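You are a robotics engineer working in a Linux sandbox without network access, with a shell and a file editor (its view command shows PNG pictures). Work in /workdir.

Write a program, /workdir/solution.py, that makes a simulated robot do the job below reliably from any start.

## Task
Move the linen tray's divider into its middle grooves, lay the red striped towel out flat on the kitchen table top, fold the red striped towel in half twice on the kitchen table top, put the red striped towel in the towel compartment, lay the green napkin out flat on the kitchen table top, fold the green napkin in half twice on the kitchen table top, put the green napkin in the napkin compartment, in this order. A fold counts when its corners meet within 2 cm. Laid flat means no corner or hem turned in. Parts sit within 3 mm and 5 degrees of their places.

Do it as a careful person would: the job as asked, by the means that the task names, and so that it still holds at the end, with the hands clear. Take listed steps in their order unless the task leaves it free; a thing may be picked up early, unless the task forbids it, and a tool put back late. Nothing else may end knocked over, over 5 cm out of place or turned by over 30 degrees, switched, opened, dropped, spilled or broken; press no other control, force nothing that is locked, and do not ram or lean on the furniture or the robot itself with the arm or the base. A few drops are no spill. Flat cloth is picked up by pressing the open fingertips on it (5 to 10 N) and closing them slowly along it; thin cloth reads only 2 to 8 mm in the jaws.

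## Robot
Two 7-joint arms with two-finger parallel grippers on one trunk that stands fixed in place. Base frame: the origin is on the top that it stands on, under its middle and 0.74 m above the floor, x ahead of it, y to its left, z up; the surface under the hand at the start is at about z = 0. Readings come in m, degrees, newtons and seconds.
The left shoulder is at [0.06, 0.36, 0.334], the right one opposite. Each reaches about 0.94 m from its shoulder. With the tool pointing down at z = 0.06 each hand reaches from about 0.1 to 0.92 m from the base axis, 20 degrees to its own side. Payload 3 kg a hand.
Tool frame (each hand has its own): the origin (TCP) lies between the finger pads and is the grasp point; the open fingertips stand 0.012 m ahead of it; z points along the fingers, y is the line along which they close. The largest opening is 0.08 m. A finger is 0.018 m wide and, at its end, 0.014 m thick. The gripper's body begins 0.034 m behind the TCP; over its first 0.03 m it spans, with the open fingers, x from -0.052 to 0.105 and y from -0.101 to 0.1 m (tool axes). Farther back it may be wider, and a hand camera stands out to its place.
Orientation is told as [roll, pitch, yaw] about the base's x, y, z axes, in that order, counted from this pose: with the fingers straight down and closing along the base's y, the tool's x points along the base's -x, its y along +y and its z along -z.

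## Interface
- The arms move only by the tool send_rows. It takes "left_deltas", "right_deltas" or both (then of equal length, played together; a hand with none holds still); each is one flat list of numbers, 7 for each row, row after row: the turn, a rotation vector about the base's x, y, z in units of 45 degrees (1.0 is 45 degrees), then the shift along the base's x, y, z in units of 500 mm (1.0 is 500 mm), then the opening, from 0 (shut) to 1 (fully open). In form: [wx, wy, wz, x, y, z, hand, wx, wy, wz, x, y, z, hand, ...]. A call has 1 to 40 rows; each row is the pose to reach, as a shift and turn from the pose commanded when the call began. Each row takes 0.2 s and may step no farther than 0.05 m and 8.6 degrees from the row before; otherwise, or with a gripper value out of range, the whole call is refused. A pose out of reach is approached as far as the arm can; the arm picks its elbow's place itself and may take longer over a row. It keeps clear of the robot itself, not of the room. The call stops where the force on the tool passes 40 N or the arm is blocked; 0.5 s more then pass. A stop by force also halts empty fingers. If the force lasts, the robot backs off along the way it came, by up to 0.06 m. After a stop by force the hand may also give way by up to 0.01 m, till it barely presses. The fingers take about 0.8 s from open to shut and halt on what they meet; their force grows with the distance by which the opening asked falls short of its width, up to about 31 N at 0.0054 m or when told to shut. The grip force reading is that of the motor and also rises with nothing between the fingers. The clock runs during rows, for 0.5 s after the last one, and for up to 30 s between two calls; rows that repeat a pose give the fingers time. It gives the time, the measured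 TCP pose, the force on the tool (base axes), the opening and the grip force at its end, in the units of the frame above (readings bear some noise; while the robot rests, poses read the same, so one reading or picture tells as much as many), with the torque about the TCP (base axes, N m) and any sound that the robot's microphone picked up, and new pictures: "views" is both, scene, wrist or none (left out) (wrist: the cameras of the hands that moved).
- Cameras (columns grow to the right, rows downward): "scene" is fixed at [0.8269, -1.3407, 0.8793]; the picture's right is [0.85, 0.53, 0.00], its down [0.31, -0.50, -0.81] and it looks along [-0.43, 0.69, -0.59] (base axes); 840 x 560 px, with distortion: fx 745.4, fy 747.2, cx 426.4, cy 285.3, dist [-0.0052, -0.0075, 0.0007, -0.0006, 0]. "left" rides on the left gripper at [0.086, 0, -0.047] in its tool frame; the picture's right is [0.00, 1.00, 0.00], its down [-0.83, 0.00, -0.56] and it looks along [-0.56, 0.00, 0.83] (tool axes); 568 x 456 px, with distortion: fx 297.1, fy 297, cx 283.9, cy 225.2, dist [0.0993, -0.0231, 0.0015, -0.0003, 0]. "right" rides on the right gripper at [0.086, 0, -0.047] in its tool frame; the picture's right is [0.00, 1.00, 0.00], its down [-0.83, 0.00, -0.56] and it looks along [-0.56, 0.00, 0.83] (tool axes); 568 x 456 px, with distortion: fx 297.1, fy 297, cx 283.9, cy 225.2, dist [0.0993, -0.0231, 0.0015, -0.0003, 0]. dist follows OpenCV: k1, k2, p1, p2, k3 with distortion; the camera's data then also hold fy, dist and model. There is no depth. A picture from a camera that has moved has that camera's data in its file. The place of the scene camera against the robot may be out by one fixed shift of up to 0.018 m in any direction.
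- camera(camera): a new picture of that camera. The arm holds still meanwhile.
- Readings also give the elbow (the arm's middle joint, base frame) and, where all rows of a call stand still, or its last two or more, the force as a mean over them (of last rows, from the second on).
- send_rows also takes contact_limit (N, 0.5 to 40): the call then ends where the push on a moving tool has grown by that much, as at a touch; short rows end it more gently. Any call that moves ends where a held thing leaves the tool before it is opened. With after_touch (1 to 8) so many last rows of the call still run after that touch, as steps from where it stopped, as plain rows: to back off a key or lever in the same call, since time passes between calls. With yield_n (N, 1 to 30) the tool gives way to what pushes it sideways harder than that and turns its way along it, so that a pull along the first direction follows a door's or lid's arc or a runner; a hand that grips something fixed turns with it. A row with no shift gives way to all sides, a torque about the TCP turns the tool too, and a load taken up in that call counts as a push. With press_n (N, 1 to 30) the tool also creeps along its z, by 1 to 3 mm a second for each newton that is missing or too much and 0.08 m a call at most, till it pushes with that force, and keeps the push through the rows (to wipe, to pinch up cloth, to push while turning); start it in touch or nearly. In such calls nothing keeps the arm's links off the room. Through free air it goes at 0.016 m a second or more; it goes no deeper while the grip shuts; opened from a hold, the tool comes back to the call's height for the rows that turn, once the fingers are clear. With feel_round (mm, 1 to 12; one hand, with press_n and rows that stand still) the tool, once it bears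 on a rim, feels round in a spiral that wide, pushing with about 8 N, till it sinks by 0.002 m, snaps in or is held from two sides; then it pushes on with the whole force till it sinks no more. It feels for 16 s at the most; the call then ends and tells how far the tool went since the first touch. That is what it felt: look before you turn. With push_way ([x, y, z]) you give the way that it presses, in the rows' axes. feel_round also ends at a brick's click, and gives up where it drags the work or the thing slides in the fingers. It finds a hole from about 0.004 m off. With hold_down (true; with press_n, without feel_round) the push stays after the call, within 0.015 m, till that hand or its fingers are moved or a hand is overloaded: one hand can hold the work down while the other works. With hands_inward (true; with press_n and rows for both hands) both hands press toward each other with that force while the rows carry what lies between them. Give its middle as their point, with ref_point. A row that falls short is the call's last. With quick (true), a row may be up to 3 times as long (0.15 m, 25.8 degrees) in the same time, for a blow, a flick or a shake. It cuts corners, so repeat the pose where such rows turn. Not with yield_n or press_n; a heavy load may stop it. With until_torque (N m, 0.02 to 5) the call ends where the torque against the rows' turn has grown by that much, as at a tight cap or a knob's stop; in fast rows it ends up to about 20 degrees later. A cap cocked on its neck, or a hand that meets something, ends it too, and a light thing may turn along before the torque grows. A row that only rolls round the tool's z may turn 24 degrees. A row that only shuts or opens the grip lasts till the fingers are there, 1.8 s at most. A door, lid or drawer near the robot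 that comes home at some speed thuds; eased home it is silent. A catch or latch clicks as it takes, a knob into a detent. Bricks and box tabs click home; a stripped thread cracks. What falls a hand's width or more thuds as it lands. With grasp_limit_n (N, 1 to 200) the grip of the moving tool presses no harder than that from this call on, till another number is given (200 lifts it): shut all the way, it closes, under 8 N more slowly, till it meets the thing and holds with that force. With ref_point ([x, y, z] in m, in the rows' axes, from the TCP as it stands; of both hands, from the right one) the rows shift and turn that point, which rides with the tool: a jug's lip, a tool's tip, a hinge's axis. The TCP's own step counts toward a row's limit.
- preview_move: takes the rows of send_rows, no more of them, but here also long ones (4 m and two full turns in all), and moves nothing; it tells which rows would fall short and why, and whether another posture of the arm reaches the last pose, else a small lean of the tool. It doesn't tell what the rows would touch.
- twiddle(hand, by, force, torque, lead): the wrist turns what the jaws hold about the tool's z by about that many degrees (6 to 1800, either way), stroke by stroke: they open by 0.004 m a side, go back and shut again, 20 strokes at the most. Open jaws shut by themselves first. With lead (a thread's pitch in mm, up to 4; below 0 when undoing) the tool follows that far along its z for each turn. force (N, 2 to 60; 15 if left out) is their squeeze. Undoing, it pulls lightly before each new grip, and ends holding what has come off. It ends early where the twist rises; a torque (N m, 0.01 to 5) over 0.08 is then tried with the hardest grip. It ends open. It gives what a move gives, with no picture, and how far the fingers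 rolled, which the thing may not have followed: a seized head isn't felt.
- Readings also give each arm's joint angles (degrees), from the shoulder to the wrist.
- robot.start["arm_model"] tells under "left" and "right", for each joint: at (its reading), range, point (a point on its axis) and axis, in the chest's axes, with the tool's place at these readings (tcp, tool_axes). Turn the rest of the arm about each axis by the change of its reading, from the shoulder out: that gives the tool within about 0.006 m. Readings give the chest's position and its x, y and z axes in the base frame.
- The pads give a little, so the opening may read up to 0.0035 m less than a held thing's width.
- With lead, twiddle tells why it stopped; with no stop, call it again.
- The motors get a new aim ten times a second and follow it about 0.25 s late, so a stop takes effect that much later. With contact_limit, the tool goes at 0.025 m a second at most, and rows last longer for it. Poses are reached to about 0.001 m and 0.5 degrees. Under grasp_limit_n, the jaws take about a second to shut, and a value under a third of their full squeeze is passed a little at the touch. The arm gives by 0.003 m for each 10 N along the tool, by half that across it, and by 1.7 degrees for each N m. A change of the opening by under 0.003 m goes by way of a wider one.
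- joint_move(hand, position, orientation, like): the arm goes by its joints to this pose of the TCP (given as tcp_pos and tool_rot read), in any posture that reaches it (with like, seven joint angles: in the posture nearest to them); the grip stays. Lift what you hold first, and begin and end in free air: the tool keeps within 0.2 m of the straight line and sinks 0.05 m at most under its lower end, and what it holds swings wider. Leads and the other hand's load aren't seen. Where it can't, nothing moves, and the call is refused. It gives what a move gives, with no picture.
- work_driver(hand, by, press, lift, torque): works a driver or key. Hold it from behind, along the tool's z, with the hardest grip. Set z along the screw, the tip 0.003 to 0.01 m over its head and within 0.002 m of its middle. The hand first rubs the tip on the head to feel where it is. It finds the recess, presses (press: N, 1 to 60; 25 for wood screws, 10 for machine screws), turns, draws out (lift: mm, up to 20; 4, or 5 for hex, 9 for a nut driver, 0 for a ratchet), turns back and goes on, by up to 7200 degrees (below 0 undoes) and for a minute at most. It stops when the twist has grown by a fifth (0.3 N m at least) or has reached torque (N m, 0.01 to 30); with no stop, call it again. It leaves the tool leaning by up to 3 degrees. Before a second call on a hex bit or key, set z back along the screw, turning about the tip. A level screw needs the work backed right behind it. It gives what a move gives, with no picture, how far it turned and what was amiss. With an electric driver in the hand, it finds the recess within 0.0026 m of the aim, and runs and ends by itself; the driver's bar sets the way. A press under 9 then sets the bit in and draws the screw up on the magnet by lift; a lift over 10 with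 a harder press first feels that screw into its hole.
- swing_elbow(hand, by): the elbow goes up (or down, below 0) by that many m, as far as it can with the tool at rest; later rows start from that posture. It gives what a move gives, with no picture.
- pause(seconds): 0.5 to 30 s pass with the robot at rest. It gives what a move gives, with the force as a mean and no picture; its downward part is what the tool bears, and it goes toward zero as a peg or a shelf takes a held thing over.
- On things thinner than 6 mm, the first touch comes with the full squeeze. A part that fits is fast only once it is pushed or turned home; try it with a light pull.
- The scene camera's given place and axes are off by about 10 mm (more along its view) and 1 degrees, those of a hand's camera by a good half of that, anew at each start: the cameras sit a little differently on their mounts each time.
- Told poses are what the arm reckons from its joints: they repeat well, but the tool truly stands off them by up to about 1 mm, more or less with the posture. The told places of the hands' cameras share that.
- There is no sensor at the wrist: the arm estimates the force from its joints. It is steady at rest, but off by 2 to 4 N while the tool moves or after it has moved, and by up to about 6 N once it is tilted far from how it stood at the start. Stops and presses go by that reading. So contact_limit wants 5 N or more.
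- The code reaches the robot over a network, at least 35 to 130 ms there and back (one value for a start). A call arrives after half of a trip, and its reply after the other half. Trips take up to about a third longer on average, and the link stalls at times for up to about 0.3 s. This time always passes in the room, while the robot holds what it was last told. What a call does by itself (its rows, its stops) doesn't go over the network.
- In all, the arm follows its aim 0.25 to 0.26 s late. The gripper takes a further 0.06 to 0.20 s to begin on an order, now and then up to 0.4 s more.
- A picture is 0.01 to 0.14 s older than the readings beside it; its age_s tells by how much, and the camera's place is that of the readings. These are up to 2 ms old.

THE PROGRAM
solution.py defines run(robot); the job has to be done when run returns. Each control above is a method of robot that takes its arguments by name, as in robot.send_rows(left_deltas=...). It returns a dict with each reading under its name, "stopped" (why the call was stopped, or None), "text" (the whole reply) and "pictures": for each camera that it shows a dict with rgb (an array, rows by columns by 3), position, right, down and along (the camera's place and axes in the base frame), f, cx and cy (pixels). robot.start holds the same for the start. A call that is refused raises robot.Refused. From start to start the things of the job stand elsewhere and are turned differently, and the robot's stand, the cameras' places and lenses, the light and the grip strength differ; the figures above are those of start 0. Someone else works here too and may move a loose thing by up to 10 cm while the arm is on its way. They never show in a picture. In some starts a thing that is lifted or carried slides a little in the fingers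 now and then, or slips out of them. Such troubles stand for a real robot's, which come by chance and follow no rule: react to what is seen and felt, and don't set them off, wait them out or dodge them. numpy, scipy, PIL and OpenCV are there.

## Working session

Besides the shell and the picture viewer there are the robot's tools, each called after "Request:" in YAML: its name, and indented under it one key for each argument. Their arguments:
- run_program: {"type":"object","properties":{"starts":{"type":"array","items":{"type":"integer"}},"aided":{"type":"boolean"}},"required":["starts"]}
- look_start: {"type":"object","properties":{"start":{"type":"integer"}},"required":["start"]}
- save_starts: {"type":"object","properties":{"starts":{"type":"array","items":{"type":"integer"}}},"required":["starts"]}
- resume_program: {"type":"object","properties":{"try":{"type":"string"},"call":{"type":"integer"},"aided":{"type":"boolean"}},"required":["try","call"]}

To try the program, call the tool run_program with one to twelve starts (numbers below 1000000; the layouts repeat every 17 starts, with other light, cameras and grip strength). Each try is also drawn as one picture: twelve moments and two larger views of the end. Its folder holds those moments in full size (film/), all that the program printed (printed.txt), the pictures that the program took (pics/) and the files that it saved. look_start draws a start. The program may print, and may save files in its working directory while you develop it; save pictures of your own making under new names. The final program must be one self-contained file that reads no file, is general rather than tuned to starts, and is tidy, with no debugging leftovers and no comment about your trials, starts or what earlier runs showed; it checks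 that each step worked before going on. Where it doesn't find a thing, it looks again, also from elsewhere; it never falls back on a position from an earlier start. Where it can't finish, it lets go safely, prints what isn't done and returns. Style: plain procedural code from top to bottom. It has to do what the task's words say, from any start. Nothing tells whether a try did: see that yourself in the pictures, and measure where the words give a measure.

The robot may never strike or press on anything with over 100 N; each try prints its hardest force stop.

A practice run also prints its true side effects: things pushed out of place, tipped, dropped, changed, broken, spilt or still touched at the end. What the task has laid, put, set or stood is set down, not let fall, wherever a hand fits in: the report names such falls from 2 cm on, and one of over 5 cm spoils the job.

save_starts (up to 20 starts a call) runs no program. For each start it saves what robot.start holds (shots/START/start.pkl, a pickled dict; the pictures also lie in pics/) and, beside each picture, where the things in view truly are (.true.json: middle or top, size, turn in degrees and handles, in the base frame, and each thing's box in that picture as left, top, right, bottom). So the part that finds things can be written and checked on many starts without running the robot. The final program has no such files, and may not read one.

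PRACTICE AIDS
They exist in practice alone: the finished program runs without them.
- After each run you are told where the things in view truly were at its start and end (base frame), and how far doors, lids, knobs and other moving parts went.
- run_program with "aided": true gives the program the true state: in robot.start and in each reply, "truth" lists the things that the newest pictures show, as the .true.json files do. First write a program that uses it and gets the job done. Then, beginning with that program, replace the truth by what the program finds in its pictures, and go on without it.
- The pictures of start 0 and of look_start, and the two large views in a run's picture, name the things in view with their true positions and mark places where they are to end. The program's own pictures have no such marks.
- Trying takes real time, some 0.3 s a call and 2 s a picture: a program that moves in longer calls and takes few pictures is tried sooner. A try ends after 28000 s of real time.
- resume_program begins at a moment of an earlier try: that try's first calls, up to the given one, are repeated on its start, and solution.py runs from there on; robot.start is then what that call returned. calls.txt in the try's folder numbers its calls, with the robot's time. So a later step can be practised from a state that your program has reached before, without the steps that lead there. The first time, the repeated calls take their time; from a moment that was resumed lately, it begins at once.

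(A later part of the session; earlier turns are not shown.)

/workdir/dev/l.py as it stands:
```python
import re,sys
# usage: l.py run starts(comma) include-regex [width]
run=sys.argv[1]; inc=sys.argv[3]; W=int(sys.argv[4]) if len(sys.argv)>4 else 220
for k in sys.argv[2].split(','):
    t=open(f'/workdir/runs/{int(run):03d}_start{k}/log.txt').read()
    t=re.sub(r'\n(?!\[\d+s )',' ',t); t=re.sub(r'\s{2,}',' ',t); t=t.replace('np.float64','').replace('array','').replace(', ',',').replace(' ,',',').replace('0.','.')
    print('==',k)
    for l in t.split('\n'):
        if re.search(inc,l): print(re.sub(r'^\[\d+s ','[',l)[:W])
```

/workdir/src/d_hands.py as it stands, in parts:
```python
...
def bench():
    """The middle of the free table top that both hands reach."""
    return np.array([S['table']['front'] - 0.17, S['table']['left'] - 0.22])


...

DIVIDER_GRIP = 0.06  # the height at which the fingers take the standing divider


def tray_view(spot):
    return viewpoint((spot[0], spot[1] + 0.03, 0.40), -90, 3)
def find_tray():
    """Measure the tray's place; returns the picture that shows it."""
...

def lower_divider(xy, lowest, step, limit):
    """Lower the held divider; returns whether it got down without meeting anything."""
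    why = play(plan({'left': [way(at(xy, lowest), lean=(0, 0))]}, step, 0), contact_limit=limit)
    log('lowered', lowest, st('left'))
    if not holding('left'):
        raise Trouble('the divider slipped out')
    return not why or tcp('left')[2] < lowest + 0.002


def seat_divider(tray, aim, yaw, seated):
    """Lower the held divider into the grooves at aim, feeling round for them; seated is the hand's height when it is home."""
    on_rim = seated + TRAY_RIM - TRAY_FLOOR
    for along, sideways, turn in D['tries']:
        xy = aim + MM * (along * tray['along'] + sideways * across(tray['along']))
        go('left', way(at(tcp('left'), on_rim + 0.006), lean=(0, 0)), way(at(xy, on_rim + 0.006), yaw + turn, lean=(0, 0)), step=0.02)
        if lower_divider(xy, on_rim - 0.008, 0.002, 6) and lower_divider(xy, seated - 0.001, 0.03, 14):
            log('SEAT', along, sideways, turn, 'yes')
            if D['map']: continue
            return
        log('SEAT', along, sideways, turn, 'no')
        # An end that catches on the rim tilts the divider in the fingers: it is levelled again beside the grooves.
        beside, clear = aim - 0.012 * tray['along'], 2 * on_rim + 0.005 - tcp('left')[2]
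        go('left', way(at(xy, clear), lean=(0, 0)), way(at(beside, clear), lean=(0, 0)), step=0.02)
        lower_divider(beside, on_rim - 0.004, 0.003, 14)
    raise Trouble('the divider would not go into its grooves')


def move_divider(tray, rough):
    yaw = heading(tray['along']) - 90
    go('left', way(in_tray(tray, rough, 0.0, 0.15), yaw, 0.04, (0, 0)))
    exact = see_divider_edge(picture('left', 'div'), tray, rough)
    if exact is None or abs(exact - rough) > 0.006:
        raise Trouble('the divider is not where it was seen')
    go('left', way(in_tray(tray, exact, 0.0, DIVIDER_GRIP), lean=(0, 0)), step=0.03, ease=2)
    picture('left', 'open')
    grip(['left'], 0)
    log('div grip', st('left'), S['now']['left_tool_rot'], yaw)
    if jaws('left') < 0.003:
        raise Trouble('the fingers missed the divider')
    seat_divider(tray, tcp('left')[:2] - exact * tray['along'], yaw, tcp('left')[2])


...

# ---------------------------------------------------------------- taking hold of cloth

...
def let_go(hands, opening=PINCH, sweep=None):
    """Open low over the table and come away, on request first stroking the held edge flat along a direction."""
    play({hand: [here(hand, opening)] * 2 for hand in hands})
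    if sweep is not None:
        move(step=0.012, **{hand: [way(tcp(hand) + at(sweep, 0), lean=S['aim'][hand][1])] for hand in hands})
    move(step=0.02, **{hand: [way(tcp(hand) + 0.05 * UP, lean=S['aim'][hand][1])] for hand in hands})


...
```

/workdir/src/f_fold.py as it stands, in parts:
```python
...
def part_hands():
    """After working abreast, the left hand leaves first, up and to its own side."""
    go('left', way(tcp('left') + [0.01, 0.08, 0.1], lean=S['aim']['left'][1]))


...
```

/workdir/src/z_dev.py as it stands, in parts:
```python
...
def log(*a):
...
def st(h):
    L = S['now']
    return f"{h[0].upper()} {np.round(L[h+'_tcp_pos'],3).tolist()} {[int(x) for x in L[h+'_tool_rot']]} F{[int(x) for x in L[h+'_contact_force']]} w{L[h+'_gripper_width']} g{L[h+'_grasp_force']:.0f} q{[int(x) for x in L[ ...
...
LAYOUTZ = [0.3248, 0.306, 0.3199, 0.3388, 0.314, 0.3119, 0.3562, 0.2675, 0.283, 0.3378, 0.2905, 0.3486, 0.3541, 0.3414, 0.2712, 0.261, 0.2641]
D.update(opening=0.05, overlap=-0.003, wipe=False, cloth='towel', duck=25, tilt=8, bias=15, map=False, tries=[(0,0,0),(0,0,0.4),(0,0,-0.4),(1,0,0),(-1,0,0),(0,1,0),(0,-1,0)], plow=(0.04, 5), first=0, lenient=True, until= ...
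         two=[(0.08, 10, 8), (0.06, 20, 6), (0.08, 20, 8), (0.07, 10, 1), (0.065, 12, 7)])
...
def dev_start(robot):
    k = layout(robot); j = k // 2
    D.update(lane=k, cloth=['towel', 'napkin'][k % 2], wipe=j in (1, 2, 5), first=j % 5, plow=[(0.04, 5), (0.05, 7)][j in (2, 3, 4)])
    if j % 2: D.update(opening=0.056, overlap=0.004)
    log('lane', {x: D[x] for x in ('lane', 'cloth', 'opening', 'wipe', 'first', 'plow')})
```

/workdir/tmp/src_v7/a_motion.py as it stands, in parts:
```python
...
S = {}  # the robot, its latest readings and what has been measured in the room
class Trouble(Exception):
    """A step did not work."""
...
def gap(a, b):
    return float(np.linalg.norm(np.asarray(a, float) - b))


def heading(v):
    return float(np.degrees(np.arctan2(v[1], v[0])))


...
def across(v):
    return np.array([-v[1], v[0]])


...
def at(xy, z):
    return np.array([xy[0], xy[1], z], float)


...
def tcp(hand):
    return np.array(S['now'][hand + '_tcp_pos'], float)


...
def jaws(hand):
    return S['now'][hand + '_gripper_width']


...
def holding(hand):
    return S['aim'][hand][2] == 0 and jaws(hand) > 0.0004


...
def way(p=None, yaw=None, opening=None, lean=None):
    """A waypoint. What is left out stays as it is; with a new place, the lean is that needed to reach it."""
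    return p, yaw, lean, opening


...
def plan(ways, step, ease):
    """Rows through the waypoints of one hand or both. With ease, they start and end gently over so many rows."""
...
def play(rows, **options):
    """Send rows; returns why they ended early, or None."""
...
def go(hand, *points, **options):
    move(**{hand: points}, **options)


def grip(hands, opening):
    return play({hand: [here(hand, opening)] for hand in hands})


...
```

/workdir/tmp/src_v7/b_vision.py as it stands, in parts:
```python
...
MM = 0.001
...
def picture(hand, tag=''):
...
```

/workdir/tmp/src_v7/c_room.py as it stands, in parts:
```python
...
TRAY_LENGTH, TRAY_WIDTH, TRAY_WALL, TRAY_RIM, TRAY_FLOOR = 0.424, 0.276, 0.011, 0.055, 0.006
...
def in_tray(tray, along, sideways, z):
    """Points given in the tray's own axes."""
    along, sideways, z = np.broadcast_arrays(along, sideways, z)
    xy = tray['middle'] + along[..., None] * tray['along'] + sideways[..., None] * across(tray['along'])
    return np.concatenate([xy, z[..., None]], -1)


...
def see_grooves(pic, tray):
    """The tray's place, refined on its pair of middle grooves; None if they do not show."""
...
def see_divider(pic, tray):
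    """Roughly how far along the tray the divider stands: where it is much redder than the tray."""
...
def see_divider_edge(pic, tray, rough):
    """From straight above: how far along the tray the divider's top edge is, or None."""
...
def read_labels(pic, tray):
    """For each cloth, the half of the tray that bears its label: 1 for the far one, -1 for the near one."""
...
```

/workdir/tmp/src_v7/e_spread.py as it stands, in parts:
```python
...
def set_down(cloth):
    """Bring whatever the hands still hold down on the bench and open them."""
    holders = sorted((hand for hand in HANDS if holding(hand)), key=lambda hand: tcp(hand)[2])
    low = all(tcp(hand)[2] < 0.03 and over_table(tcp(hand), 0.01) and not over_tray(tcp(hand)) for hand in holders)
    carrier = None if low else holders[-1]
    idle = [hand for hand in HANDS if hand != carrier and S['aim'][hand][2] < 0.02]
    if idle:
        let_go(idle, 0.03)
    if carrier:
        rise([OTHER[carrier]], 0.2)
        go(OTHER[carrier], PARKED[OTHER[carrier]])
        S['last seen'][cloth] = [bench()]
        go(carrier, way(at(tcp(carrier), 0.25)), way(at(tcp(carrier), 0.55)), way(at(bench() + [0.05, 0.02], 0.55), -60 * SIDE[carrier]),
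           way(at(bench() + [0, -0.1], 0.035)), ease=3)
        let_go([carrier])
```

```bash
cd /workdir; python3 - <<'E'
import re
for k in range(12):
    t=open(f'runs/011_start{k}/log.txt').read()
    t=re.sub(r'\n(?!\[\d+s )',' ',t)
    out=[]
    for l in t.split('\n'):
        m=re.search(r'lowered (\S+) L \[(.*?)\] .*?F\[(.*?)\]',l)
        if m: p=[float(x) for x in m.group(2).split(',')]; out.append(f"{p[2]*1000:.0f}")
        m=re.search(r'SEAT (.*)',l)
        if m: out.append('<'+m.group(1).replace(' ',',')+'>')
        m=re.search(r'div grip L (\[.*?\]).* g(\d+).*\] (\[.*?\]) (\S+)',l)
        if m: out.append(f'{m.group(1)} g{m.group(2)} {m.group(3)} {m.group(4)}:')
        if 'TROUBLE' in l or 'Error' in l: out.append(l[-150:])
    print(k,' '.join(out))
E
python3 dev/l.py 011 0,1,2,3,4,5,7 'lane|!!.*(blocked|reach)|PUT|OUT|FAILED' 250 | sed 's/\[\[.*//'; python3 dev/l.py 011 9,11 '.' 250 | grep -A9 'divider edge' | cut -c1-250 | tail -22
```

```text
0 [0.243, -0.097, 0.06] g31 [-0.1, 0.0, -90.0] -89.9578: 101 60 <0,0,0,yes> 102 90 <0,0,1,no> 105 103 83 <0,0,-1,no> 106 101 84 <0,3,0,no> 105 102 84 <0,-3,0,no> 104 101 84 <2.2,0,0,no> 105 102 84 <-2.2,0,0,no> 105 102 83 <0,0,0,no> 105 [239s 97.0 c56] TROUBLE the divider would not go into its grooves 84
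1 [0.244, -0.098, 0.06] g41 [0.2, -0.2, -90.1] -90.0665: 102 60 <0,0,0,yes> 101 61 <1.2,0,0,yes> 103 60 <-1.2,0,0,yes> 105 <0,0,0.5,no> 109 101 60 <0,0,-0.5,yes> 103 89 <0,1.5,0,no> 106 102 89 <0,-1.5,0,no> 105 102 83 <0,0,0,no> 105 [189s 83.7 c49] TROUBLE the divider would not go into its grooves 88
2 [0.244, -0.098, 0.06] g41 [0.0, 0.0, -89.7] -89.5835: 102 60 <0,0,0,yes> 107 <0,0,1,no> 109 101 60 <0,0,-1,yes> 108 <0,3,0,no> 109 108 <0,-3,0,no> 109 104 <2.2,0,0,no> 109 105 <-2.2,0,0,no> 109 106 <0,0,0,no> 109 [171s 67.7 c48] TROUBLE the divider would not go into its grooves 109
3 [0.244, -0.099, 0.06] g38 [-0.1, 0.1, -89.9] -89.6715: 101 60 <0,0,0,yes> 101 60 <1.2,0,0,yes> 104 <-1.2,0,0,no> 109 101 60 <0,0,0.5,yes> 102 60 <0,0,-0.5,yes> 106 <0,1.5,0,no> 109 101 60 <0,-1.5,0,yes> 102 60 <0,0,0,yes> [175s 68.0 c44] TROUBLE the divider would not go into its grooves 60
4 [0.243, -0.098, 0.06] g30 [0.0, -0.1, -89.7] -89.6619: 101 59 <0,0,0,yes> 106 <0,0,1,no> 108 103 <0,0,-1,no> 108 102 83 <0,3,0,no> 104 101 82 <0,-3,0,no> 105 100 83 <2.2,0,0,no> 104 101 83 <-2.2,0,0,no> 105 101 83 <0,0,0,no> 105 [203s 89.2 c54] TROUBLE the divider would not go into its grooves 83
5 [0.242, -0.099, 0.06] g44 [-0.1, 0.1, -89.7] -89.5524: 101 59 <0,0,0,yes> 103 <1.2,0,0,no> 108 101 60 <-1.2,0,0,yes> 101 60 <0,0,0.5,yes> 100 59 <0,0,-0.5,yes> 101 59 <0,1.5,0,yes> 107 <0,-1.5,0,no> 108 106 <0,0,0,no> 108 [178s 71.5 c45] TROUBLE the divider would not go into its grooves 108
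6 [0.244, -0.096, 0.06] g36 [-0.1, 0.0, -89.9] -90.0176: 102 60 <0,0,0,yes> 103 84 <0,0,1,no> 105 102 84 <0,0,-1,no> 105 102 84 <0,3,0,no> 105 101 84 <0,-3,0,no> 105 101 84 <2.2,0,0,no> 105 102 84 <-2.2,0,0,no> 106 102 84 <0,0,0,no> 105 [223s 97.2 c56] TROUBLE the divider would not go into its grooves 84
7 [0.242, -0.097, 0.059] g41 [0.0, 0.1, -89.9] -89.8443: 101 59 <0,0,0,yes> 100 59 <1.2,0,0,yes> 101 59 <-1.2,0,0,yes> 105 <0,0,0.5,no> 108 105 <0,0,-0.5,no> 108 106 <0,1.5,0,no> 108 105 <0,-1.5,0,no> 108 100 59 <0,0,0,yes> [164s 66.8 c46] TROUBLE the divider would not go into its grooves 59
8 [0.244, -0.098, 0.06] g34 [-0.4, 0.0, -89.9] -89.7628: 102 60 <0,0,0,yes> 105 <0,0,1,no> 109 101 60 <0,0,-1,yes> 107 <0,3,0,no> 109 107 <0,-3,0,no> 109 104 <2.2,0,0,no> 109 102 60 <-2.2,0,0,yes> 106 <0,0,0,no> 109 [166s 72.8 c47] TROUBLE the divider would not go into its grooves 109
9 [0.242, -0.097, 0.06] g23 [-0.1, -0.3, -89.9] -89.8059: [62s 25.3 c19] TROUBLE stopped in row 7 (left hand): the held thing left the tool; the commanded pose is now the measured one 60
10 [0.242, -0.099, 0.06] g32 [0.1, -0.2, -89.9] -89.9233: 100 60 <0,0,0,yes> 101 60 <0,0,1,yes> 107 <0,0,-1,no> 109 102 84 <0,3,0,no> 105 101 83 <0,-3,0,no> 104 100 83 <2.2,0,0,no> 105 101 84 <-2.2,0,0,no> 104 100 83 <0,0,0,no> 104 [216s 87.4 c53] TROUBLE the divider would not go into its grooves 84
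11 [0.243, -0.098, 0.06] g40 [0.2, 0.1, -89.9] -89.7567: [67s 26.6 c19] TROUBLE stopped in row 7 (left hand): the held thing left the tool; the commanded pose is now the measured one 60
== 0
[.0 c0] lane {'lane': 0,'cloth': 'napkin','duck': 25,'tilt': 8,'bias': 10}
[133.7 c74] FAILED Trouble('stopped in row 16 (right hand): the force on the tool passed its limit at 45 N (the readings are from after the stop); the commanded pose is now the measured one') L [.246,.008,.08] [0,-7,-91] F[1,-3,1] w.0 g24 q[27,10,30,
[137.5 c77] !! out of reach ['left hand out of reach,approached as far as the arm can: row 2 (row 2: the arm would meet the other arm; short by .007 m and 1.0 degrees)'] L [.26,-.009,.181] [0,4,-91] F[0,-1,0] w.0379 g0 q[37,-5,25,148,0,40,-29] R [.28
== 1
[.0 c0] lane {'lane': 1,'cloth': 'napkin','duck': 25,'tilt': 4,'bias': 15}
[12.9 c67] FAILED Trouble('stopped in row 16 (right hand): the force on the tool passed its limit at 46 N (the readings are from after the stop); the commanded pose is now the measured one') L [.245,.002,.092] [2,-4,-90] F[0,0,-1] w.0 g30 q[40,6,19,1
[123.0 c69] !! out of reach ['left hand out of reach,approached as far as the arm can: row 1 (row 1: the arm would meet the other arm; short by .01 m and 1.0 degrees)'] L [.245,.002,.116] [1,-2,-90] F[0,0,-1] w.0299 g0 q[38,1,23,157,-3,17,-24] R [.24
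[127.1 c73] !! out of reach ['left hand out of reach,approached as far as the arm can: row 2 (row 2: the arm would meet the other arm; short by .007 m and 1.0 degrees)'] L [.258,-.016,.181] [0,4,-90] F[0,0,-1] w.038 g0 q[37,-4,25,148,0,40,-27] R [.28
== 2
[.0 c0] lane {'lane': 2,'cloth': 'napkin','duck': 25,'tilt': 8,'bias': 20}
[102.7 c66] FAILED Trouble('stopped in row 14 (right hand): the force on the tool passed its limit at 51 N (the readings are from after the stop); the commanded pose is now the measured one') L [.275,.006,.107] [0,-7,-89] F[0,1,0] w.0 g32 q[18,5,38,1
[108.0 c69] !! out of reach ['left hand out of reach,approached as far as the arm can: row 1 (row 1: the arm would meet the other arm; short by .004 m and 1.0 degrees)'] L [.28,-.002,.17] [0,1,-89] F[0,0,0] w.0338 g0 q[93,-4,-35,150,-6,35,-26] R [.29
== 3
[.0 c0] lane {'lane': 3,'cloth': 'napkin','duck': 25,'tilt': 4,'bias': 10}
[103.6 c62] PUT L [.191,.003,.032] [0,-4,-89] F[1,0,1] w.0 g27 q[56,18,6,157,-29,0,1] R [.192,-.128,.031] [10,-4,90] F[0,0,1] w.0 g29 q[13,14,48,171,43,0,-72] 
[108.2 c65] OUT L [.344,.083,.261] [0,-4,-89] F[0,-1,0] w.03 g0 q[19,-24,24,153,17,46,-59] R [.334,-.127,.16] [10,-4,90] F[0,-2,0] w.03 g0 q[-5,-14,46,158,30,41,-76]
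== 4
[.0 c0] lane {'lane': 4,'cloth': 'napkin','duck': 25,'tilt': 8,'bias': 15}
[126.3 c72] PUT L [.189,.004,.031] [0,-7,-89] F[1,0,0] w.0 g22 q[58,18,6,160,-15,-6,-10] R [.189,-.125,.032] [15,-7,89] F[1,0,0] w.0 g22 q[0,17,58,170,49,2,-82] 
[13.9 c75] OUT L [.341,.085,.261] [0,-8,-89] F[1,0,0] w.03 g0 q[9,-28,34,154,29,47,-68] R [.332,-.125,.16] [15,-7,89] F[0,0,0] w.03 g0 q[-22,-17,61,155,41,49,-85]
== 5
[.0 c0] lane {'lane': 5,'cloth': 'napkin','duck': 25,'tilt': 4,'bias': 20}
[107.2 c63] FAILED Trouble('stopped in row 15 (right hand): the force on the tool passed its limit at 51 N (the readings are from after the stop); the commanded pose is now the measured one') L [.252,.004,.092] [0,-4,-89] F[0,0,0] w.0 g34 q[23,8,34,1
[111.0 c66] !! out of reach ['left hand out of reach,approached as far as the arm can: row 2 (row 2: the arm would meet the other arm; short by .005 m and 1.0 degrees)'] L [.267,-.014,.183] [0,4,-89] F[0,0,0] w.038 g0 q[24,-5,37,147,1,40,-29] R [.295
== 7
[.0 c0] lane {'lane': 7,'cloth': 'napkin','duck': 25,'tilt': 4,'bias': 15}
[102.0 c64] PUT L [.187,.002,.032] [0,-4,-89] F[0,0,0] w.0 g32 q[54,18,7,157,-32,0,4] R [.186,-.128,.032] [15,-4,89] F[0,0,-1] w.0 g32 q[9,13,50,170,43,6,-74] 
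[106.5 c67] OUT L [.337,.083,.26] [0,-4,-89] F[0,0,0] w.03 g0 q[18,-25,26,154,19,47,-60] R [.33,-.128,.159] [15,-4,89] F[0,0,0] w.03 g0 q[-7,-12,45,156,29,46,-76]
[2.2 c15] divider edge -.1096 6.4558
[23.4 c18] div grip L [.242,-.097,.06] [0,0,-89] F[0,0,-1] w.0058 g23 q[50,22,15,137,-16,21,-10] [-.1,-.3,-89.9] -89.8059
[25.3 c19] !! stopped in row 7 (left hand): the held thing left the tool; the commanded pose is now the measured one [] L [.29,-.096,.114] [0,0,-89] F[0,0,0] w.0 g17 q[43,16,18,135,-10,29,-18]
[25.3 c19] TROUBLE stopped in row 7 (left hand): the held thing left the tool; the commanded pose is now the measured one
[28.1 c21] lowered .06 L [.289,-.097,.06] [0,0,-90] F[1,0,0] w.0 g18 q[46,24,15,133,-16,23,-15]
[28.1 c21] Traceback (most recent call last): File "solution.py",line 1422,in run set_divider() ~~~~~~~~~~~^^ File "solution.py",line 1482,in set_divider lower_divider(tcp('left'),DIVIDER_GRIP,.03,14) ~~~~~~~~~~~~~^^^^^^^^^^^^^^^^^^^^^^^^^^^^^^^^^^^^
== 11
[.0 c0] lane {'lane': 11,'cloth': 'napkin','duck': 25,'tilt': 4,'bias': 20}
[1.8 c9] mount [-.6359,.438,-.1711] [-.0016,-.0001,-.0014] [168,233,113] .056
[1.8 c9] mount [.0557,-.3736,.7346] [-.0015,.0,-.0072] [213,186,122] .082
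--
[21.5 c15] divider edge -.1097 8.1121
[24.7 c18] div grip L [.243,-.098,.06] [0,0,-89] F[0,-2,2] w.0054 g40 q[53,22,12,137,-14,21,-11] [.2,.1,-89.9] -89.7567
[26.6 c19] !! stopped in row 7 (left hand): the held thing left the tool; the commanded pose is now the measured one [] L [.291,-.097,.114] [0,0,-89] F[0,-1,-1] w.0 g29 q[46,16,16,134,-8,29,-20]
[26.6 c19] TROUBLE stopped in row 7 (left hand): the held thing left the tool; the commanded pose is now the measured one
[29.4 c21] lowered .06 L [.29,-.097,.06] [0,0,-89] F[0,0,0] w.0 g28 q[48,24,13,133,-13,23,-16]
[29.4 c21] Traceback (most recent call last): File "solution.py",line 1422,in run set_divider() ~~~~~~~~~~~^^ File "solution.py",line 1482,in set_divider lower_divider(tcp('left'),DIVIDER_GRIP,.03,14) ~~~~~~~~~~~~~^^^^^^^^^^^^^^^^^^^^^^^^^^^^^^^^^^^^
```

```bash
cd /workdir; python3 - <<'E'
s=open('src/d_hands.py').read()
a=s.index('def lower_divider'); b=s.index('# ---------------------------------------------------------------- taking hold')
s=s[:a]+'''def lower_divider(xy, lowest, step, limit):
    """Lower the held divider; returns whether it got down without meeting anything."""
    why = play(plan({'left': [way(at(xy, lowest), lean=(0, 0))]}, step, 0), contact_limit=limit)
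    log('lowered', lowest, st('left'))
    if not holding('left'):
        raise Trouble('the divider slipped out')
    return not why or tcp('left')[2] < lowest + 0.002


def level_divider(seated):
    """Press the divider, tilted in the fingers, level on the table; returns the hand's height with the divider home."""
    spot, high = bench() - [0.05, 0.08], seated + TRAY_RIM + 0.035
    go('left', *[way(at(p, z), lean=(0, 0)) for p, z in ((tcp('left'), high), (spot, high), (spot, seated + 0.025))], step=0.03)
    lower_divider(spot, seated - 0.025, 0.004, 16)
    seated = tcp('left')[2] + TRAY_FLOOR
    go('left', way(at(spot, seated + TRAY_RIM + 0.015), lean=(0, 0)), step=0.03)
    return seated


def seat_divider(tray, aim, yaw):
    """Lift the gripped divider over the rim and lower it into the grooves at aim, trying round about if it catches."""
    seated = tcp('left')[2]
    for along, sideways, turn in GROOVE_SEARCH:
        xy = aim + MM * (along * tray['along'] + sideways * across(tray['along']))
        on_rim = seated + TRAY_RIM - TRAY_FLOOR
        go('left', way(at(tcp('left'), max(tcp('left')[2], on_rim + 0.012)), lean=(0, 0)), step=0.02)
        go('left', way(at(xy, on_rim + 0.012), yaw + turn, lean=(0, 0)), way(at(xy, on_rim + 0.006), lean=(0, 0)), step=0.02)
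        if lower_divider(xy, on_rim - 0.008, 0.002, 6) and lower_divider(xy, seated - 0.001, 0.03, 14):
            log('SEAT', along, sideways, turn, 'yes')
            return
        log('SEAT', along, sideways, turn, 'no')
        seated = level_divider(seated)
    raise Trouble('the divider would not go into its grooves')


def move_divider(tray, rough):
    yaw = heading(tray['along']) - 90
    go('left', way(in_tray(tray, rough, 0.0, 0.17), yaw, 0.04, (0, 0)))
    exact = see_divider_edge(picture('left', 'div'), tray, rough)
    if exact is None or abs(exact - rough) > 0.006:
        raise Trouble('the divider is not where it was seen')
    go('left', way(in_tray(tray, exact, 0.0, DIVIDER_GRIP), lean=(0, 0)), step=0.03, ease=2)
    grip(['left'], 0)
    log('div grip', st('left'), S['now']['left_tool_rot'], yaw)
    if jaws('left') < 0.003:
        raise Trouble('the fingers missed the divider')
    seat_divider(tray, tcp('left')[:2] - exact * tray['along'], yaw)


def set_divider():
    """Move the divider into the middle grooves and see that it stands there."""
    for attempt in range(6):
        pic = find_tray()
        rough = see_divider(pic, S['tray'])
        if rough is None:
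            continue
        if attempt and abs(rough) < 0.008:
            S['half'] = read_labels(pic, S['tray'])
            return
        tray = see_grooves(pic, S['tray']) or S['tray']
        try:
            move_divider(tray, see_divider(pic, tray) or rough)
        except Trouble as trouble:
            log('TROUBLE', trouble)
            if holding('left'):
                lower_divider(tcp('left'), DIVIDER_GRIP - 0.01, 0.03, 6)
                raise
        finally:
            grip(['left'], 0.04)
    raise Trouble('the divider is not in its middle grooves')


'''+s[b:]
s=s.replace("DIVIDER_GRIP = 0.06  # the height at which the fingers take the standing divider\n","""DIVIDER_GRIP = 0.06  # the height at which the fingers take the standing divider
GROOVE_SEARCH = [(0, 0, 0), (0, 0, -0.5), (0, 0, 0.5), (-1.2, 0, 0), (1.2, 0, 0), (0, -1.5, 0), (0, 1.5, 0), (0, 0, -1), (0, 0, 1),
                 (-2.2, 0, 0), (2.2, 0, 0), (0, -3, 0), (0, 3, 0), (0, -5, 0), (0, 5, 0), (0, 0, 0)]  # mm along, mm across, degrees
""")
s=s.replace("in_tray(tray, rough, 0.0, 0.17), yaw, 0.04","in_tray(tray, rough, 0.0, 0.15), yaw, 0.04")
open('src/d_hands.py','w').write(s)

s=open('src/e_spread.py').read()
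s=s.replace("""    if idle:
        let_go(idle, 0.03)
""","""    if idle:
        let_go(idle, 0.03)
    if not carrier and gap(tcp('left'), tcp('right')) < 0.25:
        part_hands()
""")
open('src/e_spread.py','w').write(s)
s=open('src/z_dev.py').read()
s=s.replace("duck=25, tilt=8, bias=15, map=False, tries=[(0,0,0),(0,0,0.4),(0,0,-0.4),(1,0,0),(-1,0,0),(0,1,0),(0,-1,0)],","duck=25, tilt=5, bias=12,")
s=s.replace("until=430","until=400")
s=s.replace("    log('lane',","    if k in (0, 1): GROOVE_SEARCH.insert(0, [(0, 0, 1.5), (0, 3, 0)][k])\n    log('lane',")
open('src/z_dev.py','w').write(s)
E
./build.sh; cd dev; python3 dry.py towel short 2>&1 | tail -5 | cut -c1-200; python3 dry.py napkin short 2>&1 | tail -5 | cut -c1-200
```

```text
1479 solution.py
   LOG 735.1999999999988 STATE 2 2 0
   LOG 778.5999999999987 STATE 2 2 0
   LOG 821.9999999999985 STATE 2 2 0
   LOG 865.3999999999984 STATE 2 2 0
rows 3272 clock 904.7999999999982 calls 407
['put_away'] 27 {'l': ([0.33, 0.0, 0.27], [46, -14, 6, 145, 6, 45, -43]), 'r': ([0.33, -0.13, 0.27], [38, -25, -2, 153, 12, 59, -60])}   GAP (np.float64(0.02), 'wr', 'wr')
['put_away'] 20 {'l': ([0.19, 0.0, 0.03], [66, 18, 6, 159, 13, -2, -32]), 'r': ([0.19, -0.13, 0.03], [62, 10, 6, 167, 75, 12, -96])}   GAP (np.float64(0.016), 'l7', 'wr')  ROOM -0.015
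['put_away'] 2 {'l': ([0.19, 0.0, 0.03], [66, 18, 6, 159, 13, -2, -32]), 'r': ([0.19, -0.13, 0.03], [64, 10, 5, 167, 76, 13, -97])}   GAP (np.float64(0.015), 'l7', 'wr')  ROOM -0.015
['put_away'] 9 {'l': ([0.33, 0.0, 0.16], [55, 0, -3, 150, 7, 27, -44]), 'r': ([0.33, -0.13, 0.16], [41, -10, -3, 159, 17, 39, -66])}   GAP (np.float64(0.03), 'cam', 'cam')  ROOM 0.003
rows 3389 clock 932.3999999999979 calls 412
```

Request:
run_program:
  starts: [0,1,2,3,4,5,6,7,8,9,10,11]
  aided: true

```text
start 0: the program ran to its end; ended at 445 s after 220 calls; force stops 0; side effects: red towel is still touched; picture: runs/012_start0/film.png
truly, at the start (base frame, m): tray divider middle [0.243, -0.097, 0.045], turned 90.0 degrees; red striped towel middle [0.242, -0.696, 0.016], its own corners [[0.243, -0.768, 0.003], [0.321, -0.677, 0.001], [0.282, -0.594, 0.01], [0.106, -0.653, 0.002]], 27% lying open; towel compartment top [0.457, -0.097, 0.006], turned 90.0 degrees; green napkin middle [0.517, -0.743, 0.021], its own corners [[0.494, -0.744, 0.001], [0.532, -0.615, 0.001], [0.465, -0.693, 0.001], [0.52, -0.891, 0.002]], 24% lying open; napkin compartment top [0.249, -0.097, 0.006], turned 90.0 degrees; linen tray middle [0.353, -0.097, 0.028], turned 90.0 degrees
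truly, at the end (base frame, m): tray divider middle [0.354, -0.097, 0.045], turned 90.0 degrees; red striped towel middle [0.472, 0.285, 0.198], its own corners [[0.477, 0.438, 0.125], [0.439, 0.471, 0.248], [0.46, 0.137, 0.037], [0.478, 0.099, 0.296]], 25% lying open; towel compartment top [0.457, -0.097, 0.006], turned 90.0 degrees; green napkin middle [0.517, -0.743, 0.021], its own corners [[0.494, -0.744, 0.001], [0.532, -0.615, 0.001], [0.465, -0.693, 0.001], [0.52, -0.891, 0.002]], 24% lying open; napkin compartment top [0.249, -0.097, 0.006], turned 90.0 degrees; linen tray middle [0.353, -0.097, 0.028], turned 90.0 degrees

start 1: the program ran to its end; ended at 446 s after 199 calls; force stops 0; side effects: green napkin is still touched; picture: runs/012_start1/film.png
truly, at the start (base frame, m): tray divider middle [0.243, -0.097, 0.045], turned 90.0 degrees; red striped towel middle [0.225, -0.643, 0.02], its own corners [[0.232, -0.697, 0.001], [0.302, -0.623, 0.001], [0.263, -0.549, 0.004], [0.102, -0.661, 0.001]], 26% lying open; towel compartment top [0.457, -0.097, 0.006], turned 90.0 degrees; green napkin middle [0.451, -0.733, 0.02], its own corners [[0.429, -0.718, 0.001], [0.467, -0.613, 0.001], [0.404, -0.693, 0.011], [0.468, -0.877, 0.001]], 18% lying open; napkin compartment top [0.249, -0.097, 0.006], turned 90.0 degrees; linen tray middle [0.353, -0.097, 0.028], turned 90.0 degrees
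truly, at the end (base frame, m): tray divider middle [0.353, -0.097, 0.045], turned 90.0 degrees; red striped towel middle [0.225, -0.643, 0.02], its own corners [[0.232, -0.697, 0.001], [0.302, -0.623, 0.001], [0.263, -0.549, 0.004], [0.102, -0.661, 0.001]], 26% lying open; kitchen table top top [0.198, -0.182, 0.0], turned 90.0 degrees; towel compartment top [0.457, -0.097, 0.006], turned 90.0 degrees; green napkin middle [0.347, 0.28, 0.007], its own corners [[0.386, 0.48, 0.007], [0.373, 0.275, 0.001], [0.26, 0.123, 0.026], [0.505, 0.237, 0.001]], 51% lying open

start 2: the program ran to its end; ended at 334 s after 168 calls; force stops 1, the hardest at 40 N; side effects: none; picture: runs/012_start2/film.png
truly, at the start (base frame, m): tray divider middle [0.243, -0.097, 0.045], turned 90.0 degrees; red striped towel middle [0.224, -0.733, 0.021], its own corners [[0.272, -0.824, 0.003], [0.265, -0.71, 0.002], [0.262, -0.61, 0.001], [0.102, -0.802, 0.001]], 27% lying open; kitchen table top top [0.198, -0.182, 0.0], turned 90.0 degrees; towel compartment top [0.457, -0.097, 0.006], turned 90.0 degrees; green napkin middle [0.517, -0.711, 0.022], its own corners [[0.496, -0.722, 0.003], [0.533, -0.599, 0.001], [0.48, -0.676, 0.001], [0.491, -0.859, 0.002]], 24% lying open; napkin compartment top [0.249, -0.097, 0.006], turned 90.0 degrees; linen tray middle [0.353, -0.097, 0.028], turned 90.0 degrees
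truly, at the end (base frame, m): tray divider middle [0.353, -0.096, 0.045], turned 90.0 degrees; red striped towel middle [0.371, 0.332, 0.006], its own corners [[0.532, 0.169, 0.005], [0.335, 0.097, 0.003], [0.438, 0.508, 0.001], [0.353, 0.514, 0.001]], 54% lying open; towel compartment top [0.457, -0.097, 0.006], turned 90.0 degrees; green napkin middle [0.517, -0.711, 0.022], its own corners [[0.496, -0.722, 0.003], [0.533, -0.599, 0.001], [0.48, -0.676, 0.001], [0.491, -0.859, 0.002]], 24% lying open; napkin compartment top [0.249, -0.097, 0.006], turned 90.0 degrees; linen tray middle [0.353, -0.097, 0.028], turned 90.0 degrees

start 3: the program ran to its end; ended at 403 s after 193 calls; force stops 1, the hardest at 40 N; side effects: none; picture: runs/012_start3/film.png
truly, at the start (base frame, m): tray divider middle [0.243, -0.097, 0.045], turned 90.0 degrees; red striped towel middle [0.198, -0.708, 0.018], its own corners [[0.206, -0.763, 0.001], [0.273, -0.662, 0.001], [0.196, -0.601, 0.001], [0.033, -0.769, 0.002]], 30% lying open; towel compartment top [0.457, -0.097, 0.006], turned 90.0 degrees; green napkin middle [0.507, -0.746, 0.018], its own corners [[0.48, -0.727, 0.001], [0.501, -0.607, 0.001], [0.464, -0.699, 0.024], [0.555, -0.888, 0.003]], 21% lying open; napkin compartment top [0.249, -0.097, 0.006], turned 90.0 degrees; linen tray middle [0.353, -0.097, 0.028], turned 90.0 degrees
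truly, at the end (base frame, m): tray divider middle [0.354, -0.097, 0.045], turned 90.0 degrees; red striped towel middle [0.198, -0.708, 0.018], its own corners [[0.206, -0.763, 0.001], [0.273, -0.662, 0.001], [0.196, -0.601, 0.001], [0.033, -0.769, 0.002]], 30% lying open; kitchen table top top [0.198, -0.182, 0.0], turned 90.0 degrees; towel compartment top [0.458, -0.097, 0.006], turned 90.0 degrees; green napkin middle [0.419, 0.239, 0.019], its own corners [[0.459, 0.274, 0.006], [0.439, 0.272, 0.001], [0.414, 0.263, 0.001], [0.459, 0.236, 0.001]], 20% lying open; napkin compartment top [0.25, -0.097, 0.006], turned 90.0 degrees; linen tray middle [0.354, -0.097, 0.028], turned 90.0 degrees

start 4: the program ran to its end; ended at 447 s after 203 calls; force stops 4, the hardest at 40 N; side effects: red towel is still touched; picture: runs/012_start4/film.png
truly, at the start (base frame, m): tray divider middle [0.243, -0.097, 0.045], turned 90.0 degrees; red striped towel middle [0.161, -0.679, 0.021], its own corners [[0.186, -0.796, 0.011], [0.218, -0.662, 0.001], [0.224, -0.55, 0.001], [0.007, -0.657, 0.001]], 27% lying open; towel compartment top [0.457, -0.097, 0.006], turned 90.0 degrees; green napkin middle [0.46, -0.648, 0.025], its own corners [[0.423, -0.663, 0.001], [0.419, -0.552, 0.001], [0.415, -0.633, 0.049], [0.516, -0.65, 0.001]], 17% lying open; napkin compartment top [0.249, -0.097, 0.006], turned 90.0 degrees; linen tray middle [0.353, -0.097, 0.028], turned 90.0 degrees
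truly, at the end (base frame, m): tray divider middle [0.353, -0.096, 0.045], turned 90.0 degrees; red striped towel middle [0.36, 0.308, 0.007], its own corners [[0.573, 0.356, 0.01], [0.371, 0.541, 0.029], [0.395, 0.146, 0.012], [0.236, 0.107, 0.005]], 54% lying open; kitchen table top top [0.198, -0.182, 0.0], turned 90.0 degrees; towel compartment top [0.457, -0.096, 0.006], turned 90.0 degrees; green napkin middle [0.46, -0.648, 0.025], its own corners [[0.423, -0.663, 0.001], [0.419, -0.552, 0.001], [0.415, -0.633, 0.049], [0.516, -0.65, 0.001]], 17% lying open; napkin compartment top [0.249, -0.097, 0.006], turned 90.0 degrees; linen tray middle [0.353, -0.096, 0.028], turned 90.0 degrees

start 5: the program ran to its end; ended at 445 s after 195 calls; force stops 0; side effects: green napkin is still touched; picture: runs/012_start5/film.png
truly, at the start (base frame, m): tray divider middle [0.243, -0.097, 0.045], turned 90.0 degrees; red striped towel middle [0.226, -0.686, 0.02], its own corners [[0.218, -0.763, 0.001], [0.294, -0.673, 0.002], [0.276, -0.601, 0.001], [0.064, -0.698, 0.001]], 28% lying open; green napkin middle [0.497, -0.721, 0.023], its own corners [[0.471, -0.701, 0.001], [0.52, -0.604, 0.001], [0.446, -0.659, 0.001], [0.486, -0.852, 0.001]], 20% lying open; linen tray middle [0.353, -0.097, 0.028], turned 90.0 degrees
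truly, at the end (base frame, m): tray divider middle [0.352, -0.096, 0.045], turned 90.0 degrees; red striped towel middle [0.226, -0.686, 0.02], its own corners [[0.218, -0.763, 0.001], [0.294, -0.673, 0.002], [0.276, -0.601, 0.001], [0.064, -0.698, 0.001]], 28% lying open; towel compartment top [0.456, -0.097, 0.006], turned 90.0 degrees; green napkin middle [0.463, 0.291, 0.481], its own corners [[0.451, 0.293, 0.305], [0.488, 0.289, 0.487], [0.504, 0.267, 0.454], [0.525, 0.287, 0.506]], 11% lying open; napkin compartment top [0.248, -0.097, 0.006], turned 90.0 degrees

start 6: the program ran to its end; ended at 445 s after 217 calls; force stops 0; side effects: red towel is still touched; picture: runs/012_start6/film.png
truly, at the start (base frame, m): tray divider middle [0.243, -0.097, 0.045], turned 90.0 degrees; red striped towel middle [0.222, -0.716, 0.016], its own corners [[0.248, -0.799, 0.001], [0.307, -0.679, 0.001], [0.227, -0.609, 0.007], [0.049, -0.738, 0.003]], 30% lying open; towel compartment top [0.457, -0.097, 0.006], turned 90.0 degrees; green napkin middle [0.451, -0.733, 0.02], its own corners [[0.429, -0.718, 0.001], [0.467, -0.613, 0.001], [0.404, -0.693, 0.011], [0.468, -0.877, 0.001]], 18% lying open; napkin compartment top [0.249, -0.097, 0.006], turned 90.0 degrees; linen tray middle [0.353, -0.097, 0.028], turned 90.0 degrees
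truly, at the end (base frame, m): tray divider middle [0.353, -0.096, 0.045], turned 90.0 degrees; red striped towel middle [0.42, 0.285, 0.002], its own corners [[0.254, 0.127, 0.003], [0.487, 0.042, 0.011], [0.631, 0.437, -0.01], [0.383, 0.501, 0.009]], 88% lying open; towel compartment top [0.457, -0.097, 0.006], turned 90.0 degrees; green napkin middle [0.451, -0.733, 0.02], its own corners [[0.429, -0.718, 0.001], [0.467, -0.613, 0.001], [0.404, -0.693, 0.011], [0.468, -0.877, 0.001]], 18% lying open; napkin compartment top [0.249, -0.097, 0.006], turned 90.0 degrees; linen tray middle [0.353, -0.097, 0.028], turned 90.0 degrees

start 7: the program ran to its end; ended at 427 s after 207 calls; force stops 0; side effects: none; picture: runs/012_start7/film.png
truly, at the start (base frame, m): tray divider middle [0.243, -0.097, 0.045], turned 90.0 degrees; red striped towel middle [0.181, -0.701, 0.018], its own corners [[0.2, -0.785, 0.004], [0.24, -0.661, 0.001], [0.173, -0.59, 0.003], [0.014, -0.75, 0.001]], 30% lying open; towel compartment top [0.457, -0.097, 0.006], turned 90.0 degrees; green napkin middle [0.481, -0.708, 0.024], its own corners [[0.439, -0.716, 0.001], [0.438, -0.601, 0.001], [0.449, -0.694, 0.057], [0.508, -0.817, 0.001]], 17% lying open; napkin compartment top [0.249, -0.097, 0.006], turned 90.0 degrees; linen tray middle [0.353, -0.097, 0.028], turned 90.0 degrees
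truly, at the end (base frame, m): tray divider middle [0.352, -0.096, 0.045], turned 90.0 degrees; red striped towel middle [0.181, -0.701, 0.018], its own corners [[0.2, -0.785, 0.004], [0.24, -0.661, 0.001], [0.173, -0.59, 0.003], [0.014, -0.75, 0.001]], 30% lying open; towel compartment top [0.456, -0.097, 0.006], turned 90.0 degrees; green napkin middle [0.47, 0.234, 0.017], its own corners [[0.565, 0.239, 0.009], [0.434, 0.166, 0.026], [0.424, 0.255, 0.012], [0.435, 0.258, 0.001]], 20% lying open; napkin compartment top [0.248, -0.097, 0.006], turned 90.0 degrees; linen tray middle [0.352, -0.097, 0.028], turned 90.0 degrees

start 8: the program ran to its end; ended at 447 s after 212 calls; force stops 0; side effects: red towel is still touched; picture: runs/012_start8/film.png
truly, at the start (base frame, m): tray divider middle [0.243, -0.097, 0.045], turned 90.0 degrees; red striped towel middle [0.178, -0.674, 0.016], its own corners [[0.197, -0.75, 0.001], [0.277, -0.643, 0.001], [0.192, -0.558, 0.015], [0.015, -0.692, 0.001]], 32% lying open; towel compartment top [0.457, -0.097, 0.006], turned 90.0 degrees; green napkin middle [0.502, -0.695, 0.024], its own corners [[0.468, -0.682, 0.001], [0.519, -0.575, 0.001], [0.452, -0.665, 0.035], [0.508, -0.843, 0.001]], 19% lying open; napkin compartment top [0.249, -0.097, 0.006], turned 90.0 degrees; linen tray middle [0.353, -0.097, 0.028], turned 90.0 degrees
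truly, at the end (base frame, m): tray divider middle [0.354, -0.096, 0.045], turned 90.0 degrees; red striped towel middle [0.473, 0.322, 0.29], its own corners [[0.476, 0.129, 0.338], [0.43, 0.159, 0.147], [0.494, 0.354, 0.188], [0.478, 0.541, 0.347]], 19% lying open; kitchen table top top [0.198, -0.182, 0.0], turned 90.0 degrees; towel compartment top [0.458, -0.097, 0.006], turned 90.0 degrees; green napkin middle [0.502, -0.695, 0.024], its own corners [[0.468, -0.682, 0.001], [0.519, -0.575, 0.001], [0.452, -0.665, 0.035], [0.508, -0.843, 0.001]], 19% lying open; napkin compartment top [0.25, -0.097, 0.006], turned 90.0 degrees; linen tray middle [0.354, -0.097, 0.028], turned 90.0 degrees

start 9: the program ran to its end; ended at 435 s after 208 calls; force stops 0; side effects: none; picture: runs/012_start9/film.png
truly, at the start (base frame, m): tray divider middle [0.243, -0.097, 0.045], turned 90.0 degrees; red striped towel middle [0.22, -0.716, 0.021], its own corners [[0.228, -0.819, 0.008], [0.294, -0.709, 0.002], [0.269, -0.61, 0.006], [0.09, -0.738, 0.001]], 26% lying open; towel compartment top [0.457, -0.097, 0.006], turned 90.0 degrees; green napkin middle [0.486, -0.739, 0.02], its own corners [[0.449, -0.729, 0.001], [0.48, -0.606, 0.001], [0.431, -0.697, 0.022], [0.529, -0.884, 0.001]], 18% lying open; napkin compartment top [0.249, -0.097, 0.006], turned 90.0 degrees; linen tray middle [0.353, -0.097, 0.028], turned 90.0 degrees
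truly, at the end (base frame, m): tray divider middle [0.353, -0.096, 0.045], turned 90.0 degrees; red striped towel middle [0.22, -0.716, 0.021], its own corners [[0.228, -0.819, 0.008], [0.294, -0.709, 0.002], [0.269, -0.61, 0.006], [0.09, -0.738, 0.001]], 26% lying open; kitchen table top top [0.198, -0.182, 0.0], turned 90.0 degrees; towel compartment top [0.457, -0.097, 0.006], turned 90.0 degrees; green napkin middle [0.423, 0.325, 0.001], its own corners [[0.578, 0.49, 0.001], [0.579, 0.17, 0.001], [0.318, 0.162, 0.002], [0.319, 0.483, 0.004]], 90% lying open; napkin compartment top [0.249, -0.097, 0.006], turned 90.0 degrees; linen tray middle [0.353, -0.097, 0.028], turned 90.0 degrees

start 10: the program ran to its end; ended at 322 s after 180 calls; force stops 0; side effects: none; picture: runs/012_start10/film.png
truly, at the start (base frame, m): tray divider middle [0.243, -0.097, 0.045], turned 90.0 degrees; red striped towel middle [0.195, -0.642, 0.02], its own corners [[0.23, -0.735, 0.008], [0.247, -0.613, 0.001], [0.199, -0.528, 0.002], [0.029, -0.683, 0.002]], 30% lying open; towel compartment top [0.457, -0.097, 0.006], turned 90.0 degrees; green napkin middle [0.489, -0.682, 0.028], its own corners [[0.454, -0.665, 0.001], [0.514, -0.572, 0.001], [0.465, -0.617, 0.025], [0.543, -0.79, 0.006]], 17% lying open; napkin compartment top [0.249, -0.097, 0.006], turned 90.0 degrees; linen tray middle [0.353, -0.097, 0.028], turned 90.0 degrees
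truly, at the end (base frame, m): tray divider middle [0.353, -0.097, 0.045], turned 90.0 degrees; red striped towel middle [0.422, 0.336, 0.001], its own corners [[0.337, 0.121, 0.006], [0.579, 0.123, 0.003], [0.561, 0.548, -0.014], [0.324, 0.542, 0.006]], 87% lying open; kitchen table top top [0.198, -0.182, 0.0], turned 90.0 degrees; towel compartment top [0.457, -0.097, 0.006], turned 90.0 degrees; green napkin middle [0.489, -0.682, 0.028], its own corners [[0.454, -0.665, 0.001], [0.514, -0.572, 0.001], [0.465, -0.617, 0.025], [0.543, -0.79, 0.006]], 17% lying open; napkin compartment top [0.249, -0.097, 0.006], turned 90.0 degrees; linen tray middle [0.353, -0.097, 0.028], turned 90.0 degrees

start 11: the program ran to its end; ended at 237 s after 123 calls; force stops 0; side effects: none; picture: runs/012_start11/film.png
truly, at the start (base frame, m): tray divider middle [0.243, -0.097, 0.045], turned 90.0 degrees; red striped towel middle [0.253, -0.695, 0.019], its own corners [[0.273, -0.785, 0.011], [0.331, -0.656, 0.001], [0.264, -0.584, 0.001], [0.13, -0.721, 0.015]], 28% lying open; towel compartment top [0.457, -0.097, 0.006], turned 90.0 degrees; green napkin middle [0.451, -0.733, 0.02], its own corners [[0.429, -0.718, 0.001], [0.467, -0.613, 0.001], [0.404, -0.693, 0.011], [0.468, -0.877, 0.001]], 18% lying open; napkin compartment top [0.249, -0.097, 0.006], turned 90.0 degrees; linen tray middle [0.353, -0.097, 0.028], turned 90.0 degrees
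truly, at the end (base frame, m): tray divider middle [0.353, -0.097, 0.045], turned 90.0 degrees; red striped towel middle [0.253, -0.695, 0.019], its own corners [[0.273, -0.785, 0.011], [0.331, -0.656, 0.001], [0.264, -0.584, 0.001], [0.13, -0.721, 0.015]], 28% lying open; kitchen table top top [0.198, -0.182, 0.0], turned 90.0 degrees; towel compartment top [0.457, -0.097, 0.006], turned 90.0 degrees; green napkin middle [0.331, 0.266, 0.011], its own corners [[0.336, 0.39, 0.001], [0.397, 0.267, 0.001], [0.314, 0.15, 0.02], [0.454, 0.306, 0.005]], 31% lying open; napkin compartment top [0.249, -0.097, 0.006], turned 90.0 degrees; linen tray middle [0.353, -0.097, 0.028], turned 90.0 degrees
```

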